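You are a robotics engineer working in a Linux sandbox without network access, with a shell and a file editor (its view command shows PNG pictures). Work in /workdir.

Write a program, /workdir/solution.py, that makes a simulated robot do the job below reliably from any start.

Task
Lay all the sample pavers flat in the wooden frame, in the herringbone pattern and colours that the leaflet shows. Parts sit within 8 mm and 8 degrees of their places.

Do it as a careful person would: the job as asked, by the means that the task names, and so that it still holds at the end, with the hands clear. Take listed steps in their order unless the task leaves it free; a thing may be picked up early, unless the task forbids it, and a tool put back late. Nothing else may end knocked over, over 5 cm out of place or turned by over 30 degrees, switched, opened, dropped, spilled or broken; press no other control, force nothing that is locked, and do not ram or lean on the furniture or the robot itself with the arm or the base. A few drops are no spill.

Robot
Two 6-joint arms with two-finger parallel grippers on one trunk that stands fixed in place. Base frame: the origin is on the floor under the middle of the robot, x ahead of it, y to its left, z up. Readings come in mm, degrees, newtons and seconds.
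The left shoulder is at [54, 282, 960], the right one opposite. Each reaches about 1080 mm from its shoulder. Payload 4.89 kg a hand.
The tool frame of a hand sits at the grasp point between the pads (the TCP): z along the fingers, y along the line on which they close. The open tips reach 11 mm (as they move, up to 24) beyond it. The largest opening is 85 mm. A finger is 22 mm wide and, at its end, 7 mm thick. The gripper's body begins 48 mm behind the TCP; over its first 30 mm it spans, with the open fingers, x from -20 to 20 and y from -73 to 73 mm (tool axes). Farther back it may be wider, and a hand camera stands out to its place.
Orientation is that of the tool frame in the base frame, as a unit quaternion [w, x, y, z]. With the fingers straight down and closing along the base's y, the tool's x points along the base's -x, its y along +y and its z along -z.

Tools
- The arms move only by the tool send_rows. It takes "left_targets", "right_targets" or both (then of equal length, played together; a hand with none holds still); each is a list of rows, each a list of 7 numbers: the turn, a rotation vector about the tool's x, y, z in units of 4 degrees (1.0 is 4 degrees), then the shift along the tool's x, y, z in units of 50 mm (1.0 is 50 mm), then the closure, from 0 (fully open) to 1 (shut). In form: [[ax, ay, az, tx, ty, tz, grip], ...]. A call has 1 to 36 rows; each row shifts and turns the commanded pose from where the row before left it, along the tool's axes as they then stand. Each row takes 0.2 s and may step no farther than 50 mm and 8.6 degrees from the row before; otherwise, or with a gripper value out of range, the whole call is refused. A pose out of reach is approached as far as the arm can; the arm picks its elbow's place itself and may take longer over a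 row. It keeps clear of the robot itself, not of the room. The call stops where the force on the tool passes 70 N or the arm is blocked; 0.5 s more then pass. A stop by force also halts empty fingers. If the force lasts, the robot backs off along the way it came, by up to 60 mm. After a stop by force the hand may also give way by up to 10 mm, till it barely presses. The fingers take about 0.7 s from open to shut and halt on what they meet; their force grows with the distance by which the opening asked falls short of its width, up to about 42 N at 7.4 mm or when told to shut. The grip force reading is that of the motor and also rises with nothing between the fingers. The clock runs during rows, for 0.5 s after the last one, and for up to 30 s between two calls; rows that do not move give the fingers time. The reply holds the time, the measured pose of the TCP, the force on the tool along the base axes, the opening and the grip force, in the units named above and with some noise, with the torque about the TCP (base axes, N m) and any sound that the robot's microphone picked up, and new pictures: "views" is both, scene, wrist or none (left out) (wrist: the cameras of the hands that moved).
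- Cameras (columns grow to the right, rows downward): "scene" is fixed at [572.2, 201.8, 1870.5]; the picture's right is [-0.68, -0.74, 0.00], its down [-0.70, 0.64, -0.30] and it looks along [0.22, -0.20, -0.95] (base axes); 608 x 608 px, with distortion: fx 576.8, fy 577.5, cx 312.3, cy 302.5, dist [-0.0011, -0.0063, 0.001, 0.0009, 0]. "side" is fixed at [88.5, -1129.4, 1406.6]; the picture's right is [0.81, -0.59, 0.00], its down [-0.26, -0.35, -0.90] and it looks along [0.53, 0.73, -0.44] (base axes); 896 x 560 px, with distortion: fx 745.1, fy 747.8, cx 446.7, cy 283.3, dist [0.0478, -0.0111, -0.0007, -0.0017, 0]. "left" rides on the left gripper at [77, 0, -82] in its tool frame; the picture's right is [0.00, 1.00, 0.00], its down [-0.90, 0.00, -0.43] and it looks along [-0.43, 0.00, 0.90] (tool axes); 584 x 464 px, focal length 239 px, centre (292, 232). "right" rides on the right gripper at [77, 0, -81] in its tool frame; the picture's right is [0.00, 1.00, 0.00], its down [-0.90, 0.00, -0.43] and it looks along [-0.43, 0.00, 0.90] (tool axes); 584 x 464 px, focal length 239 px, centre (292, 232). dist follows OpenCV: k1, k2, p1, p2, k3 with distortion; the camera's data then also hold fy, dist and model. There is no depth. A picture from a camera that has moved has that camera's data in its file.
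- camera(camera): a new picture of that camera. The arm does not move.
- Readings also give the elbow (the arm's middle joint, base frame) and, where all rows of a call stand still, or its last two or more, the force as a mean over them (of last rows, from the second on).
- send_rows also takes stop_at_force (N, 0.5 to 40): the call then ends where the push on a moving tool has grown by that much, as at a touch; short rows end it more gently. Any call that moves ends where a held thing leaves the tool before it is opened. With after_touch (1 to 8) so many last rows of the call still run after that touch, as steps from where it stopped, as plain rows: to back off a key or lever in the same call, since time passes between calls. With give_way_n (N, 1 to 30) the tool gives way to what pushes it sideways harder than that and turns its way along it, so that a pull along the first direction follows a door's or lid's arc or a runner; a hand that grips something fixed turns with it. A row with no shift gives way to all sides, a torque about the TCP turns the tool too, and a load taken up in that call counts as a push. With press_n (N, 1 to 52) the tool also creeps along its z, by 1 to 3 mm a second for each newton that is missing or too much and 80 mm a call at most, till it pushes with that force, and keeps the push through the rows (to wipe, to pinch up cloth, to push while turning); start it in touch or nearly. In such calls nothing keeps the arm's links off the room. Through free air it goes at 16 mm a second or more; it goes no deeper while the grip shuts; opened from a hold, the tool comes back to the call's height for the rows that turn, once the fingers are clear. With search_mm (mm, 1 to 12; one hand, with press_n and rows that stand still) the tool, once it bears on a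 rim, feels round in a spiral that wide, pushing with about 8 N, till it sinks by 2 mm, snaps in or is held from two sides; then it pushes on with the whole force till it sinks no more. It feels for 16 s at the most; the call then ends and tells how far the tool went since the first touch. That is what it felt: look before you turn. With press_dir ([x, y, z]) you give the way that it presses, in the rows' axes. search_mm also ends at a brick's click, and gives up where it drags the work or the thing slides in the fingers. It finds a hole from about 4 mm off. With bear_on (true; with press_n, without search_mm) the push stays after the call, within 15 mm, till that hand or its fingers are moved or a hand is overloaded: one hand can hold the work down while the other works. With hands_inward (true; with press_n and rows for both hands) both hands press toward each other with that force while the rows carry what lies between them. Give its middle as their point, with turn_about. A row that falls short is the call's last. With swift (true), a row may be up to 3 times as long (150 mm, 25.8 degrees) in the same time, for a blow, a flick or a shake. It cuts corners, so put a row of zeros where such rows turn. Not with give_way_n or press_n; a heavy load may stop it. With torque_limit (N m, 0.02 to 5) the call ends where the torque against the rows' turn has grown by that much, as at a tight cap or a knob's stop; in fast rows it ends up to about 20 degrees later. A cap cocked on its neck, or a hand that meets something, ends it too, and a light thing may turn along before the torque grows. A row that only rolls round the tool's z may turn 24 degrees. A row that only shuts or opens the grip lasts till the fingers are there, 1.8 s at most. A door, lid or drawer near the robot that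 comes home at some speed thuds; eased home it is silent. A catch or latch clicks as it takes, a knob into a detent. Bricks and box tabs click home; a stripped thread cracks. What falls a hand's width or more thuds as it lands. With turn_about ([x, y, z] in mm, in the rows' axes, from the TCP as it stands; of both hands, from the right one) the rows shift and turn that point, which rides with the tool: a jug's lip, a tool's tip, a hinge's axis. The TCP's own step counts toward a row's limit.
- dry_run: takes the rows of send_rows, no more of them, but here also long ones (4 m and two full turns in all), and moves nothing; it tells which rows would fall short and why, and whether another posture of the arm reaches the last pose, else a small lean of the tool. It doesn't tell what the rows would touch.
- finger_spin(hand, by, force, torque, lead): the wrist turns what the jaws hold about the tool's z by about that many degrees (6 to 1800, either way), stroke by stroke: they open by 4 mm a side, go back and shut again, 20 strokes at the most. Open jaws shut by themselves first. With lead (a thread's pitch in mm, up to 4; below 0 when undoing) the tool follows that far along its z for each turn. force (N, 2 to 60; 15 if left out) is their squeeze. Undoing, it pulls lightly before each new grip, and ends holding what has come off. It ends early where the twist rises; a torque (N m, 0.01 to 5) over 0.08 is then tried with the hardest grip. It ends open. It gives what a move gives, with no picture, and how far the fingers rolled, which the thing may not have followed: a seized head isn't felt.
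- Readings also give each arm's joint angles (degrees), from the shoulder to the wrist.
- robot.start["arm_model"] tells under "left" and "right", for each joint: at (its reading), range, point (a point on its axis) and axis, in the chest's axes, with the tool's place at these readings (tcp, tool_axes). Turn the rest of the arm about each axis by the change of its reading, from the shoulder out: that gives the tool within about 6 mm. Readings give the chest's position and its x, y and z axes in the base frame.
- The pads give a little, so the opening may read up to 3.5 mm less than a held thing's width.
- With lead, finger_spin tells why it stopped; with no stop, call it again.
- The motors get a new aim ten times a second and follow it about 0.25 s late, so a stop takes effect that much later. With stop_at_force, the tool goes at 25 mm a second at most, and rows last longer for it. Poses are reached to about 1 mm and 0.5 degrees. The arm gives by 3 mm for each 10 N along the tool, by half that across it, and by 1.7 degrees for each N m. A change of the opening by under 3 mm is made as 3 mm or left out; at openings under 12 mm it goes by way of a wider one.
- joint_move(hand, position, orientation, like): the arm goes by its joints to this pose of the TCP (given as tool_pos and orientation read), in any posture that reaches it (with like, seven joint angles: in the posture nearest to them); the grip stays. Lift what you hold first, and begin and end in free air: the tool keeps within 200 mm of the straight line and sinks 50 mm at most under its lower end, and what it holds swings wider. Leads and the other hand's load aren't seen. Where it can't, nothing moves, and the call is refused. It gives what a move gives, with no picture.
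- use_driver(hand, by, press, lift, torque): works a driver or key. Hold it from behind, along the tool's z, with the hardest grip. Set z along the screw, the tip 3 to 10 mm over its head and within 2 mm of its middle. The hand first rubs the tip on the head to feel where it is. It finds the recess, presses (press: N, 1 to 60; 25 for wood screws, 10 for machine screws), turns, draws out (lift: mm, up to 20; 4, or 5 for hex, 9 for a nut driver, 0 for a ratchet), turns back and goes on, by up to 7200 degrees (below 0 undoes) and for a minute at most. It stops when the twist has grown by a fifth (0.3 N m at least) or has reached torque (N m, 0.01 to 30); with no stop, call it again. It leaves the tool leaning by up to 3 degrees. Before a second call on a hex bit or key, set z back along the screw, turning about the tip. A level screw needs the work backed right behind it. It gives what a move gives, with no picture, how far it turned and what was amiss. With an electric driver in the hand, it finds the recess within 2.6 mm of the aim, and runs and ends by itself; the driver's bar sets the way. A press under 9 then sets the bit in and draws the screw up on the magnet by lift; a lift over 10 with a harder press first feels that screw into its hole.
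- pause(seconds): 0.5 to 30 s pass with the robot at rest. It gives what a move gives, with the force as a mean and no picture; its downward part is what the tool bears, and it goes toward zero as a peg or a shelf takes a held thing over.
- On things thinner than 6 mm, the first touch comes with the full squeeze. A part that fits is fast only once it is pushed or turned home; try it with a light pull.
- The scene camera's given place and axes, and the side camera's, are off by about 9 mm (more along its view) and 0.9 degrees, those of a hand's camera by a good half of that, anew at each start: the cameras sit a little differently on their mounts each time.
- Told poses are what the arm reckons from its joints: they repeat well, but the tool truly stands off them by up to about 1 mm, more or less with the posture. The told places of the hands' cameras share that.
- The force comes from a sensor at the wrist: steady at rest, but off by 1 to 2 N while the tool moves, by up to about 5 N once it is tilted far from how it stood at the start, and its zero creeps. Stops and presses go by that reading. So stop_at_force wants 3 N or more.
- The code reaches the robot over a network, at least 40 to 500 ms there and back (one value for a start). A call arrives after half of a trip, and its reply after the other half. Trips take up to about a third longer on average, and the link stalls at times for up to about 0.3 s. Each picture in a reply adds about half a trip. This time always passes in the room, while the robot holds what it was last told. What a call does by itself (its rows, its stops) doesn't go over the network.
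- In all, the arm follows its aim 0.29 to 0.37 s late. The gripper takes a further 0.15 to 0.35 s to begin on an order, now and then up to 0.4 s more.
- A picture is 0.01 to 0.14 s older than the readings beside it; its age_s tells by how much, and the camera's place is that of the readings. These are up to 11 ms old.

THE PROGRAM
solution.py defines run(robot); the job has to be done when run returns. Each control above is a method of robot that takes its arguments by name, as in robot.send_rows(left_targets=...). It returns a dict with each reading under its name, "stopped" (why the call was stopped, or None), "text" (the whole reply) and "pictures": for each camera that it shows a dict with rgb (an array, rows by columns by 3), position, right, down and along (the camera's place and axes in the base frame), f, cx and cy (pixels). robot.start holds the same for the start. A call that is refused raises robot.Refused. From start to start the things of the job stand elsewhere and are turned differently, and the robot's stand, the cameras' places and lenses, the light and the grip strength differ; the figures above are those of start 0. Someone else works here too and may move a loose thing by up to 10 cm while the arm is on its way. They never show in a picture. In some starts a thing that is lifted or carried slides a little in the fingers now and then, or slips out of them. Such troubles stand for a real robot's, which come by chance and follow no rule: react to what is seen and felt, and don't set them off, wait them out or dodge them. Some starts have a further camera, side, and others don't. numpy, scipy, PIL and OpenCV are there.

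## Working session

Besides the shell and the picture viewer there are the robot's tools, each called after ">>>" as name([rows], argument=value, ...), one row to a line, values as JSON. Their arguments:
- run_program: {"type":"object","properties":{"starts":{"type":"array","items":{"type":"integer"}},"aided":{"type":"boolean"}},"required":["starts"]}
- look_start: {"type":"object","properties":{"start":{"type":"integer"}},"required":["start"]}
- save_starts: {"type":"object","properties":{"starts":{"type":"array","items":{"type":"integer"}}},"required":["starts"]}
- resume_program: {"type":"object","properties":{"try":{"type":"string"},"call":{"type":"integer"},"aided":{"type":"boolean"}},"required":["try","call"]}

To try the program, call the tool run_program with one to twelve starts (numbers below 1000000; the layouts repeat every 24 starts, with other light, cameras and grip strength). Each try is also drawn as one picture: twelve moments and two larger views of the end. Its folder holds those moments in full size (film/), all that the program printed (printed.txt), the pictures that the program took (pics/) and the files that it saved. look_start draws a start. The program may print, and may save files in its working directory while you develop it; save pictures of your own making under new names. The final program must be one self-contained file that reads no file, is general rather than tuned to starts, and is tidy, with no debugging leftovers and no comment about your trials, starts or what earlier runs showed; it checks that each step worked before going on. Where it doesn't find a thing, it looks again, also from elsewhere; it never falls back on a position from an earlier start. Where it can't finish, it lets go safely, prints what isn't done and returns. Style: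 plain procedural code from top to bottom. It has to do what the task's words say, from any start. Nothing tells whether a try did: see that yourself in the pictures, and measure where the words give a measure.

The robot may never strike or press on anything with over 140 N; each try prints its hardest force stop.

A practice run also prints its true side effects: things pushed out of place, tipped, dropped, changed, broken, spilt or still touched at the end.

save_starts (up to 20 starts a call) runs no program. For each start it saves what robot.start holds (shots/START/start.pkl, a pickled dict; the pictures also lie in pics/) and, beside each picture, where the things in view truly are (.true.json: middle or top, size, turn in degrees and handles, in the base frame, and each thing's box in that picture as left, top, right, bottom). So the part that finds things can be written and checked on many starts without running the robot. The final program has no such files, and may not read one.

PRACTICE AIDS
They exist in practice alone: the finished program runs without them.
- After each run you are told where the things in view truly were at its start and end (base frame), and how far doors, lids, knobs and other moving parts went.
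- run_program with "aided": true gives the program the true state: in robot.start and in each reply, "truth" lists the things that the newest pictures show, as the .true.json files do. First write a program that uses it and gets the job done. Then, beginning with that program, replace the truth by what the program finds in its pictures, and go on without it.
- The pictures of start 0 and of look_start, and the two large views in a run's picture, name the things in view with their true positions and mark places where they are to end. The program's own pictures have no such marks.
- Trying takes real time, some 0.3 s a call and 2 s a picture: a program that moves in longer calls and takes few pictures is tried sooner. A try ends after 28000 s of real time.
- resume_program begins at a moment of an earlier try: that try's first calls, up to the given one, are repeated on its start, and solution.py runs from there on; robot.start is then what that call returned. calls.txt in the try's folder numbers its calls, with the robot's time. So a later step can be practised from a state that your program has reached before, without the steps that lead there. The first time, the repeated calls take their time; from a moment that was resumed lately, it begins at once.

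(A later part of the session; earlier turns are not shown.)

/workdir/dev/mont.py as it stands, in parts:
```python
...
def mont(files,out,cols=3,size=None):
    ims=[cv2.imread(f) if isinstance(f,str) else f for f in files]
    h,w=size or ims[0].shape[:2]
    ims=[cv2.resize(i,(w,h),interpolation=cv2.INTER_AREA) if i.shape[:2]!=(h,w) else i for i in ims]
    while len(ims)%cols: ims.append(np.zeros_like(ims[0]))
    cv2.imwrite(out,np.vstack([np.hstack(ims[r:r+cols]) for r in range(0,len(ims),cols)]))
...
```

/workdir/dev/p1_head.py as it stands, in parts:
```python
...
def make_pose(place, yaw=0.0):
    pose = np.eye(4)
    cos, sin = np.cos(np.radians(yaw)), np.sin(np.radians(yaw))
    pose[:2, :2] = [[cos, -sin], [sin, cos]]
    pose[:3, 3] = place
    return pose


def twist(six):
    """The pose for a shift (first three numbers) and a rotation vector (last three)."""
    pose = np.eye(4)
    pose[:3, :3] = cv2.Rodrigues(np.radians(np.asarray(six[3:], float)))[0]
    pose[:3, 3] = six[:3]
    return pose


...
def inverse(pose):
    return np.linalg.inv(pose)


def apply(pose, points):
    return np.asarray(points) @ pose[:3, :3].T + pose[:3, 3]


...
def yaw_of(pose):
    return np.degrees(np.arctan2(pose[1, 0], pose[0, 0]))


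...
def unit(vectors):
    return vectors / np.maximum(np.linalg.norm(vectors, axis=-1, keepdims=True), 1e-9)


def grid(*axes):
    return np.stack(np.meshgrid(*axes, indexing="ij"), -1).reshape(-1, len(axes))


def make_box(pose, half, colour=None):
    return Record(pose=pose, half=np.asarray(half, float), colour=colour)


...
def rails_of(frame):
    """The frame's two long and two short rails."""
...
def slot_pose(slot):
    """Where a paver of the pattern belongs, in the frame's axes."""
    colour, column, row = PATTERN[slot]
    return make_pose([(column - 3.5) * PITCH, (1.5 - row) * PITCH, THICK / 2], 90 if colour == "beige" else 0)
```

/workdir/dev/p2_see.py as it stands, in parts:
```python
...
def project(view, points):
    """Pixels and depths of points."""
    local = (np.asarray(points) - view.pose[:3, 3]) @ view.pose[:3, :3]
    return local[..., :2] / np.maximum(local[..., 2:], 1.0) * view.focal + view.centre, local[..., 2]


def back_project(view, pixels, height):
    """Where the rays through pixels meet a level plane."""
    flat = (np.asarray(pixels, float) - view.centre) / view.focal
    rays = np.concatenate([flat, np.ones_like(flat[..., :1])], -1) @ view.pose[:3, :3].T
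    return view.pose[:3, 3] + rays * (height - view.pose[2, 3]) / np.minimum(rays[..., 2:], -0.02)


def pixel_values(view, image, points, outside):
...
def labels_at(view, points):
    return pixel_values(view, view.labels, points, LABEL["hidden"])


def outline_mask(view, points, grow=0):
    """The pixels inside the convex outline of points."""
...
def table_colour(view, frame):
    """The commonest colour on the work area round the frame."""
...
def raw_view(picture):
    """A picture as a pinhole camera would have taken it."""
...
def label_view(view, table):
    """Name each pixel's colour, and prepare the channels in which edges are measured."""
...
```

```bash
cd /workdir; cat > dev/p3_fit.py <<'E'

# ---------------------------------------------------------------- fitting shapes to pictures

def solve(residuals, spread, scale, start=None, steps=4):
    """Robust least squares. The unknowns are expected within their spread; those with none stay at 0."""
    spread = np.asarray(spread, float)
    free = np.flatnonzero(spread)
    values = np.zeros(len(spread)) if start is None else start.copy()
    for _ in range(steps):
        errors = residuals(values)
        slopes = np.array([residuals(values + 0.01 * row) - errors for row in np.eye(len(spread))[free]]).T / 0.01
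        weighted = slopes.T / (scale ** 2 + errors ** 2)
        prior = 1 / spread[free] ** 2
        values[free] -= np.linalg.solve(weighted @ slopes + np.diag(prior), weighted @ errors + prior * values[free])
    return values


def edge_samples(half, counts):
    """Points along a box's twelve edges, and the normals of the two faces that meet at each."""
    points, firsts, seconds = [], [], []
    for along in range(3):
        run = np.outer((np.arange(counts[along]) + 0.5) / counts[along] * 2 - 1, np.eye(3)[along])
        for signs in itertools.product((-1, 1), repeat=2):
            first, second = np.eye(3)[[(along + 1) % 3, (along + 2) % 3]] * np.array(signs)[:, None]
            points.append((run + first + second) * half)
            firsts.append(np.broadcast_to(first, run.shape))
            seconds.append(np.broadcast_to(second, run.shape))
    return np.vstack(points), np.vstack(firsts), np.vstack(seconds)


def hidden_by(boxes, eye, points):
    """Which points have one of the boxes between them and the eye."""
    hidden = np.zeros(len(points), bool)
    for box in boxes:
        into = inverse(box.pose)
        origin = apply(into, eye)
        rays = apply(into, points) - origin + 1e-9
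        near, far = np.sort([(-box.half - origin) / rays, (box.half - origin) / rays], axis=0)
        hidden |= (near.max(1) < far.min(1)) & (near.max(1) < 1) & (far.min(1) > 0)
    return hidden


def visible_edges(view, box, others, creases):
    """Points on the outline of a rounded box, if asked also on the edges inside it, and their directions."""
    eye = apply(inverse(box.pose), view.pose[:3, 3])
    spacing = max(2.5, 4 * np.linalg.norm(eye) / view.focal[0])
    core = np.maximum(box.half - ROUNDING, 0.1)
    points, first, second = edge_samples(core, np.ceil(2 * core / spacing).astype(int))
    along, sight = np.cross(first, second), eye - points
    faces = (np.sum(sight * first, 1) > 0).astype(int) + (np.sum(sight * second, 1) > 0)
    outward = unit(np.cross(along, sight))
    outward *= np.sign(np.sum(outward * (first + second), 1))[:, None]
    outward[faces == 2] = unit(first + second)[faces == 2]
    points = apply(box.pose, points + ROUNDING * outward)
    along, outward = along @ box.pose[:3, :3].T, outward @ box.pose[:3, :3].T
    margin = 1.5 * np.linalg.norm(eye) / view.focal[0] * outward
    keep = (faces == 1) | (faces == 2) & creases
    keep[keep] = ((labels_at(view, points[keep]) != LABEL["hidden"])
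                  & ~hidden_by(others, view.pose[:3, 3], (points - margin)[keep]))
    return points[keep], along[keep], faces[keep] == 2


def trace(view, box, others, reach, creases=False):
    """Find in the picture, within reach pixels, the edges that a box should show."""
    points, along, inner = visible_edges(view, box, others, creases)
    seen = Record(view=view, points=apply(inverse(box.pose), points), inner=inner,
                  pixels=np.zeros((0, 2)), normals=np.zeros((0, 2)), found=np.zeros(0, bool))
    if len(points) == 0:
        return seen
    pixels = project(view, points)[0]
    tangents = unit(project(view, points + along)[0] - pixels)
    seen.normals = tangents[:, ::-1] * [1, -1]
    offsets = np.arange(-np.ceil(reach) - 1, np.ceil(reach) + 1.1, 0.5)
    lines = pixels[:, None] + seen.normals[:, None] * offsets[:, None]
    profiles = sum(cv2.remap(view.channels, np.float32(lines + tangents[:, None] * aside), None, cv2.INTER_LINEAR,
                             borderMode=cv2.BORDER_REPLICATE) for aside in (-2, -1, 0, 1, 2)) / 5
    contrast = np.linalg.norm(profiles[:, 2:] - profiles[:, :-2], axis=2)
    before, middle, after = contrast[:, :-2], contrast[:, 1:-1], contrast[:, 2:]
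    peaks = np.where((middle >= before) & (middle > after), middle, 0)
    best = np.arange(len(points)), np.argmax(np.minimum(peaks, 0.25) * np.exp(-(offsets[2:-2] / reach) ** 2), axis=1)
    fine = 0.25 * (before[best] - after[best]) / np.minimum(before[best] - 2 * middle[best] + after[best], -1e-9)
    seen.found = peaks[best] > 0.02
    seen.pixels = pixels + seen.normals * np.where(seen.found, offsets[2:-2][best[1]] + fine, 0)[:, None]
    return seen


def edge_errors(seen, pose):
    """How many pixels the traced edges lie off those of the box at a pose."""
    errors = np.sum((project(seen.view, apply(pose, seen.points))[0] - seen.pixels) * seen.normals, 1)
    return errors * seen.found * np.where(seen.inner, 0.5, 1.0)


def fit(views, boxes, others, spread, reaches, creases=False):
    """Move a rigid group of boxes onto its edges in the views; spread is in the axes of the first box.

    Returns the first box's new pose, the share of the edges that agree, and how many points were tried."""
    origin = boxes[0].pose
    mounts = [inverse(origin) @ box.pose for box in boxes]
    values = np.zeros(6)
    for reach in reaches:
        moved = [make_box(origin @ twist(values) @ mount, box.half) for box, mount in zip(boxes, mounts)]
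        traces = [(trace(view, box, others + [part for part in moved if part is not box], reach, creases), mount)
                  for view in views for box, mount in zip(moved, mounts)]
        traces = [(seen, mount) for seen, mount in traces if len(seen.points)]
        if not traces:
            return origin, 0.0, 0

        def residuals(trial):
            pose = origin @ twist(trial)
            return np.concatenate([edge_errors(seen, pose @ mount) for seen, mount in traces])

        values = solve(residuals, spread, 0.2 * reach, values, steps=3)
    found = np.concatenate([seen.found for seen, _ in traces])
    return origin @ twist(values), np.mean(found & (np.abs(residuals(values)) < 0.8)), len(found)


def match(view, patch, half, poses, margin):
    """For each pose of a box, from -1 to 1: how well it fills a patch of the picture and ends where that ends."""
    signs, first, second = edge_samples(np.ones(3), np.clip(half // 8, 1, 8).astype(int))
    eyes = np.einsum("nji,nj->ni", poses[:, :3, :3], view.pose[:3, 3] - poses[:, :3, 3])
    on_outline = (eyes @ first.T > np.abs(first) @ half) != (eyes @ second.T > np.abs(second) @ half)

    def values(points):
        return pixel_values(view, patch, points @ poses[:, :3, :3].transpose(0, 2, 1) + poses[:, None, :3, 3], 0.5)

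    inside = values(signs * np.maximum(half - margin, 0)).mean(1)
    return inside - np.sum(values(signs * (half + margin)) * on_outline, 1) / np.maximum(on_outline.sum(1), 1)


def level_poses(places, yaws):
    poses = np.tile(np.array([make_pose([0, 0, 0], yaw) for yaw in yaws]), (len(places), 1, 1))
    poses[:, :3, 3] = np.repeat(places, len(yaws), axis=0)
    return poses


def patches_of(mask, least):
    """The connected patches of a mask that have at least so many pixels, the largest first."""
    count, numbers, stats, _ = cv2.connectedComponentsWithStats(mask.astype(np.uint8), connectivity=4)
    order = sorted(range(1, count), key=lambda number: -stats[number, cv2.CC_STAT_AREA])
    return [numbers == number for number in order if stats[number, cv2.CC_STAT_AREA] >= least]


def middle_of(patch):
    return np.argwhere(patch).mean(0)[::-1]


# ---------------------------------------------------------------- finding the frame and the leaflet

def fit_frame(views, frame, others, spread, reaches):
    rails = rails_of(frame)
    bed = make_box(frame @ make_pose([0, 0, -BED_HEIGHT]), [*(FRAME_INNER + 1), BED_HEIGHT])
    return fit(views, [make_box(frame @ make_pose([0, 0, 0]), [0, 0, 0])] + rails, others + [bed], spread, reaches)


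def find_frame(view, height):
    """The frame's pose from one view, or None; height is where the table top is expected."""
    step = 4.0
    xs, ys = (np.arange(low, high, step) for low, high in zip(WORK_LOW, WORK_HIGH))
    level = height + BED_HEIGHT
    wood = (labels_at(view, grid(xs, ys, [level + RAIL_TOP])) == LABEL["wood"]).reshape(len(xs), len(ys))
    span = np.arange(-60, 61) * step
    best = (0.0,)
    for yaw in range(-180, 0, 3):
        beyond = (np.abs(grid(span, span) @ make_pose([0, 0, 0], yaw)[:2, :2]) - (FRAME_INNER + FRAME_OUTER) / 2).max(1)
        rail, beside = np.abs(beyond) < 9, np.abs(np.abs(beyond) - 25) < 8
        kernel = (rail / rail.sum() - beside / beside.sum()).reshape(len(span), len(span))
        scores = cv2.filter2D(np.float32(wood), -1, np.float32(kernel), borderType=cv2.BORDER_CONSTANT)
        i, j = np.unravel_index(scores.argmax(), scores.shape)
        best = max(best, (scores[i, j], xs[i], ys[j], yaw))
    if best[0] < 0.25:
        return None
    frame, share, _ = fit_frame([view], make_pose([*best[1:3], level], best[3]), [], [20, 20, 20, 0, 0, 5], (6, 4, 3, 2))
    label = grid(np.arange(-40.0, 41, 4), [-97, -94, -91], [RAIL_TOP])
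    bare = [np.mean(labels_at(view, apply(frame, label * [side, side, 1])) == LABEL["wood"]) for side in (1, -1)]
    if share < 0.4 or abs(bare[0] - bare[1]) < 0.3:
        return None
    return frame if bare[0] < bare[1] else frame @ make_pose([0, 0, 0], 180)


def leaflet_boxes(foot):
    """The leaning leaflet and its prop, from the pose of the middle of its lower edge."""
    return [make_box(foot @ twist([0, 0, 3, 0, 30, 0]) @ make_pose([1.5, 0, 148.5]), [1.5, 210, 148.5], "white"),
            make_box(foot @ make_pose([125, 0, 40]), [75, 185, 40], "white")]


def find_leaflet(view, height):
    """The pose of the middle of the leaflet's lower edge, or None."""
    board = leaflet_boxes(np.eye(4))[0]
    white = cv2.morphologyEx(np.uint8(view.labels == LABEL["white"]), cv2.MORPH_CLOSE, np.ones((3, 3)))
    best_score, best = 0.6, None
    for patch in patches_of(white, 1500)[:6]:
        hull = cv2.convexHull(np.argwhere(patch)[:, ::-1].astype(np.int32))
        filled = cv2.fillConvexPoly(np.zeros(patch.shape, np.float32), hull, 1.0)
        foot = make_pose(back_project(view, middle_of(filled), height + board.pose[2, 3]) - board.pose[:3, 3])
        for step in (20.0, 8.0, 3.0):
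            around = np.arange(-3, 4) * step
            feet = level_poses(foot[:3, 3] + grid(around, around, [0]), yaw_of(foot) + around / 2)
            scores = match(view, cv2.GaussianBlur(filled, (0, 0), step / 3), board.half, feet @ board.pose, 10)
            foot = feet[scores.argmax()]
        if scores.max() > best_score:
            best_score, best = scores.max(), foot
    return best
E
cat > dev/t_frame.py <<'E'
for p in ('p1_head','p2_see','p3_fit'): exec(open(f'dev/{p}.py').read())
import pickle,sys,time
np.set_printoptions(precision=1,suppress=True,linewidth=200)
for s in range(40):
    d=pickle.load(open(f'shots/{s}/start.pkl','rb')); o=f'{s:2d}'
    for n in ('scene','side'):
        v=raw_view(d['pictures'][n]); label_view(v,table_colour(v,None))
        t=time.time(); F=find_frame(v,740); t1=time.time(); Lf=find_leaflet(v,740)
        o+=' | '+('None' if F is None else f'{F[:3,3]} {yaw_of(F):.1f}')+' '+('None' if Lf is None else f'{Lf[:2,3]} {yaw_of(Lf):.0f}')
        if F is not None and n=='scene':
            o+=' far %d'%max(min(np.linalg.norm((F@slot_pose(k))[:2,3]-[60,y]) for y in(420,-420)) for k in range(19))
    print(o)
print(t1-t,time.time()-t1)
E
python3 dev/t_frame.py
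```

```text
 0 | [796.8 -53.5 742.2] -89.8 [1046.5  -49.4] -2 far 898 | [ 752.7 -111.2  771.9] -89.5 [1031.4  -55.7] -2
 1 | [798.9 -66.3 726.5] -89.6 [1005.3   10.8] -4 far 902 | [798.8 -70.2 750. ] -89.6 [1024.6   -1.7] -4
 2 | [785.9  -3.  742.3] -90.1 [1040.2  -43.6] 0 far 891 | None [1035.4  -41.1] -2
 3 | [ 799.6 -109.7  764.2] -90.2 [1001.9 -117.4] 8 far 889 | None [ 978.2 -139.6] 8
 4 | [ 798.6 -154.4  749.5] -89.3 [1048.  -109.1] 4 far 898 | None [1038.3  -96.9] 4
 5 | [786.9 -44.3 738.3] -90.2 [1024.4  -58.3] -10 far 886 | None [1037.3  -72. ] -10
 6 | [789.7  50.1 763.9] -89.7 [1014.9   96.8] -6 far 873 | [793.5  66.2 756.4] -90.1 [1021.8   62.4] -5
 7 | [795.  -62.5 733.9] -89.5 [1029.5 -127.3] -6 far 900 | None [1032.8 -119.7] -8
 8 | [799.2  -1.5 763.1] -90.0 [1034.3  109.4] 2 far 904 | None [1007.2  122.5] 2
 9 | [ 787.4 -158.2  725.7] -89.9 [1015.2 -185.2] -6 far 888 | [ 797.7 -141.6  750.9] -90.2 [1047.4 -208.7] -6
10 | [784.4 -49.1 743.2] -89.7 [1000.5   -3.6] -2 far 885 | None [1012.8   -0.5] -2
11 | [774.5 -58.4 739.4] -89.7 [996.7   2.7] -8 far 880 | [798.1 -32.5 753.3] -89.7 [1031.   -15.7] -8
12 | [782.8 -82.7 742.4] -90.3 [1025.4 -175.9] 2 far 881 | None [1006.6 -239. ] 4
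13 | [771.6  -6.4 744.3] -91.4 [1000.   -27.2] -8 far 876 | None [1055.3  -11.9] -2
14 | [ 787.3 -167.5  739. ] -90.0 [1001.7 -196.7] 2 far 884 | None [1052.7 -145.8] 6
15 | [797.3 -38.2 752.2] -90.0 [1029.5  -83.2] 2 far 892 | None [1058.4 -127.8] -3
16 | [799.   -6.8 734.1] -89.9 [998.8  -3.7] 2 far 901 | None [970.9 -16.3] 0
17 | [784.8 -44.1 752.4] -89.4 [1026.5 -144.4] 8 far 882 | [800.6 -48.5 750.8] -90.6 [1047.1 -133.9] 6
18 | [792.4 -43.8 749.6] -91.0 [1035.   -97.4] -6 far 891 | None [1032.3  -96.4] -5
19 | [783.8  49.4 742.8] -89.5 [1018.1   11.5] -2 far 868 | None [1026.5    0. ] -2
20 | [ 800.5 -157.4  734.4] -89.2 [1036. -124.] 10 far 899 | [ 797.5 -155.   756.3] -90.5 [1049.3  -94.2] 8
21 | [812.1 -44.9 745.8] -90.3 [1066.5    8.3] 0 far 908 | None [1039.    12.8] 0
22 | [793.7 -46.4 740.3] -90.2 [1006.1   20.6] 2 far 892 | None [1022.4   -3.8] 2
23 | [797.4 -50.4 728.9] -90.0 [1028.3   10.3] 2 far 897 | None [1029.1   15.5] 2
24 | [813.5 -30.5 752.9] -91.1 [1067.4  -38.6] -2 far 904 | None [1022.1  -72.1] -4
25 | [772.5 -40.2 761.2] -89.8 [991.6  35.5] -4 far 870 | None [989.9  14.8] -6
26 | [798.9 -17.8 733.6] -90.6 [1047.   -53.9] 0 far 896 | None [1041.   -26.5] 2
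27 | [784.7 -98.2 760.2] -90.2 [ 977.  -105.9] 8 far 875 | None [960.7 -85.8] 11
28 | [ 797.9 -155.7  744.8] -90.0 [1044.  -107.2] 2 far 898 | None [1040.2  -97. ] 4
29 | [816.2 -37.2 750.3] -90.2 [1055.3  -56.1] -8 far 909 | None [1041.9  -55.2] -10
30 | [793.5  64.6 745.7] -89.7 [1010.1  109.5] -6 far 882 | None [990.4  87.7] -6
31 | [795.7 -55.7 746.4] -90.7 [1031.5 -122.4] -8 far 899 | None [1068.4  -99.8] -6
32 | [821.    4.2 753.3] -89.7 [1052.2  111.6] 2 far 922 | None [1028.4  119.4] 2
33 | [ 764.7 -162.6  743.1] -89.9 [1004.9 -195. ] -5 far 866 | None [1072.5 -205.7] -8
34 | [798.6 -55.8 754.4] -89.0 [1018.7  -11.5] 0 far 899 | None [1009.8  -10.7] 0
35 | [794.9 -51.4 764.6] -89.9 [1026.3    8.7] -8 far 895 | None [992.4  11.6] -10
36 | [ 806.  -109.3  745.6] -90.1 [1054.  -205.2] 4 far 895 | [ 798.8 -129.9  752.2] -90.5 [1051.7 -189.7] 4
37 | [812.9   2.6 753. ] -89.9 [1049.   -12.8] -6 far 915 | None [1052.9  -66.8] -9
38 | [ 780.8 -144.7  728.3] -89.6 [ 983.1 -176.2] 2 far 887 | [763.3 -99.9 778.7] -90.3 [1017.2 -186.8] 2
39 | None [1019.1 -111. ] 2 | None [1002.4  -90.8] 4
0.4542975425720215 0.09570670127868652
```

```bash
cd /workdir; cat > dev/t_hand.py <<'E'
for p in ('p1_head','p2_see','p3_fit'): exec(open(f'dev/{p}.py').read())
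import pickle,sys,time; sys.path.insert(0,'dev'); from mont import mont
def tip_reach(width): return np.interp(width,[0,20,40,50,60,70,85],[23.7,23.7,22.0,20.5,18.5,16.0,11.0])
def hand_parts(width):
    tip,inner=tip_reach(width),width/2
    parts=[grid([-20,20],[-38,38],[-75,-110]).tolist()+grid([-36,36],[-16,16],[-82,-110]).tolist()]
    for side in (-1,1):
        parts+=[grid([-11,11],side*np.array([inner,inner+7.5]),[tip,tip-40]),
                np.vstack([grid([-8,8],side*np.array([inner,inner+12]),[tip-20]),grid([-14,14],side*np.array([inner-1,inner+22]),[tip-48])]),
                np.vstack([grid([-20,20],side*np.array([inner+1,inner+15]),[tip-44]),grid([-14,14],[side*(inner+34)],[tip-54]),grid([-20,20],side*np.array([8,68]),[-85])])]
    return parts
L=pickle.load(open('runs/003_start0/log.pkl','rb')); out=[]
for t,r in L:
    if t in ('b','down','hover','open'):
        v=raw_view(r['pictures']['right']); v.pose=v.told@twist([-0.52,2.7,4.94,0.21,0.17,0.26])
        q=r['right_orientation']; T=make_pose(r['right_tool_pos']); T[:3,:3]=Rotation.from_quat([*q[1:],q[0]]).as_matrix()
        m=np.any([outline_mask(v,apply(T,p),0) for p in hand_parts(r['right_gripper_width'])],0)
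        im=(255*(v.rgb[...,::-1]/255)**.6).astype('uint8').copy(); cv2.drawContours(im,cv2.findContours(m.astype('uint8'),cv2.RETR_LIST,1)[0],-1,(255,0,255),1); out.append(im[232:])
mont(out,'v/a.png',2)
E
python3 dev/t_hand.py
```

```text
(no output)
```

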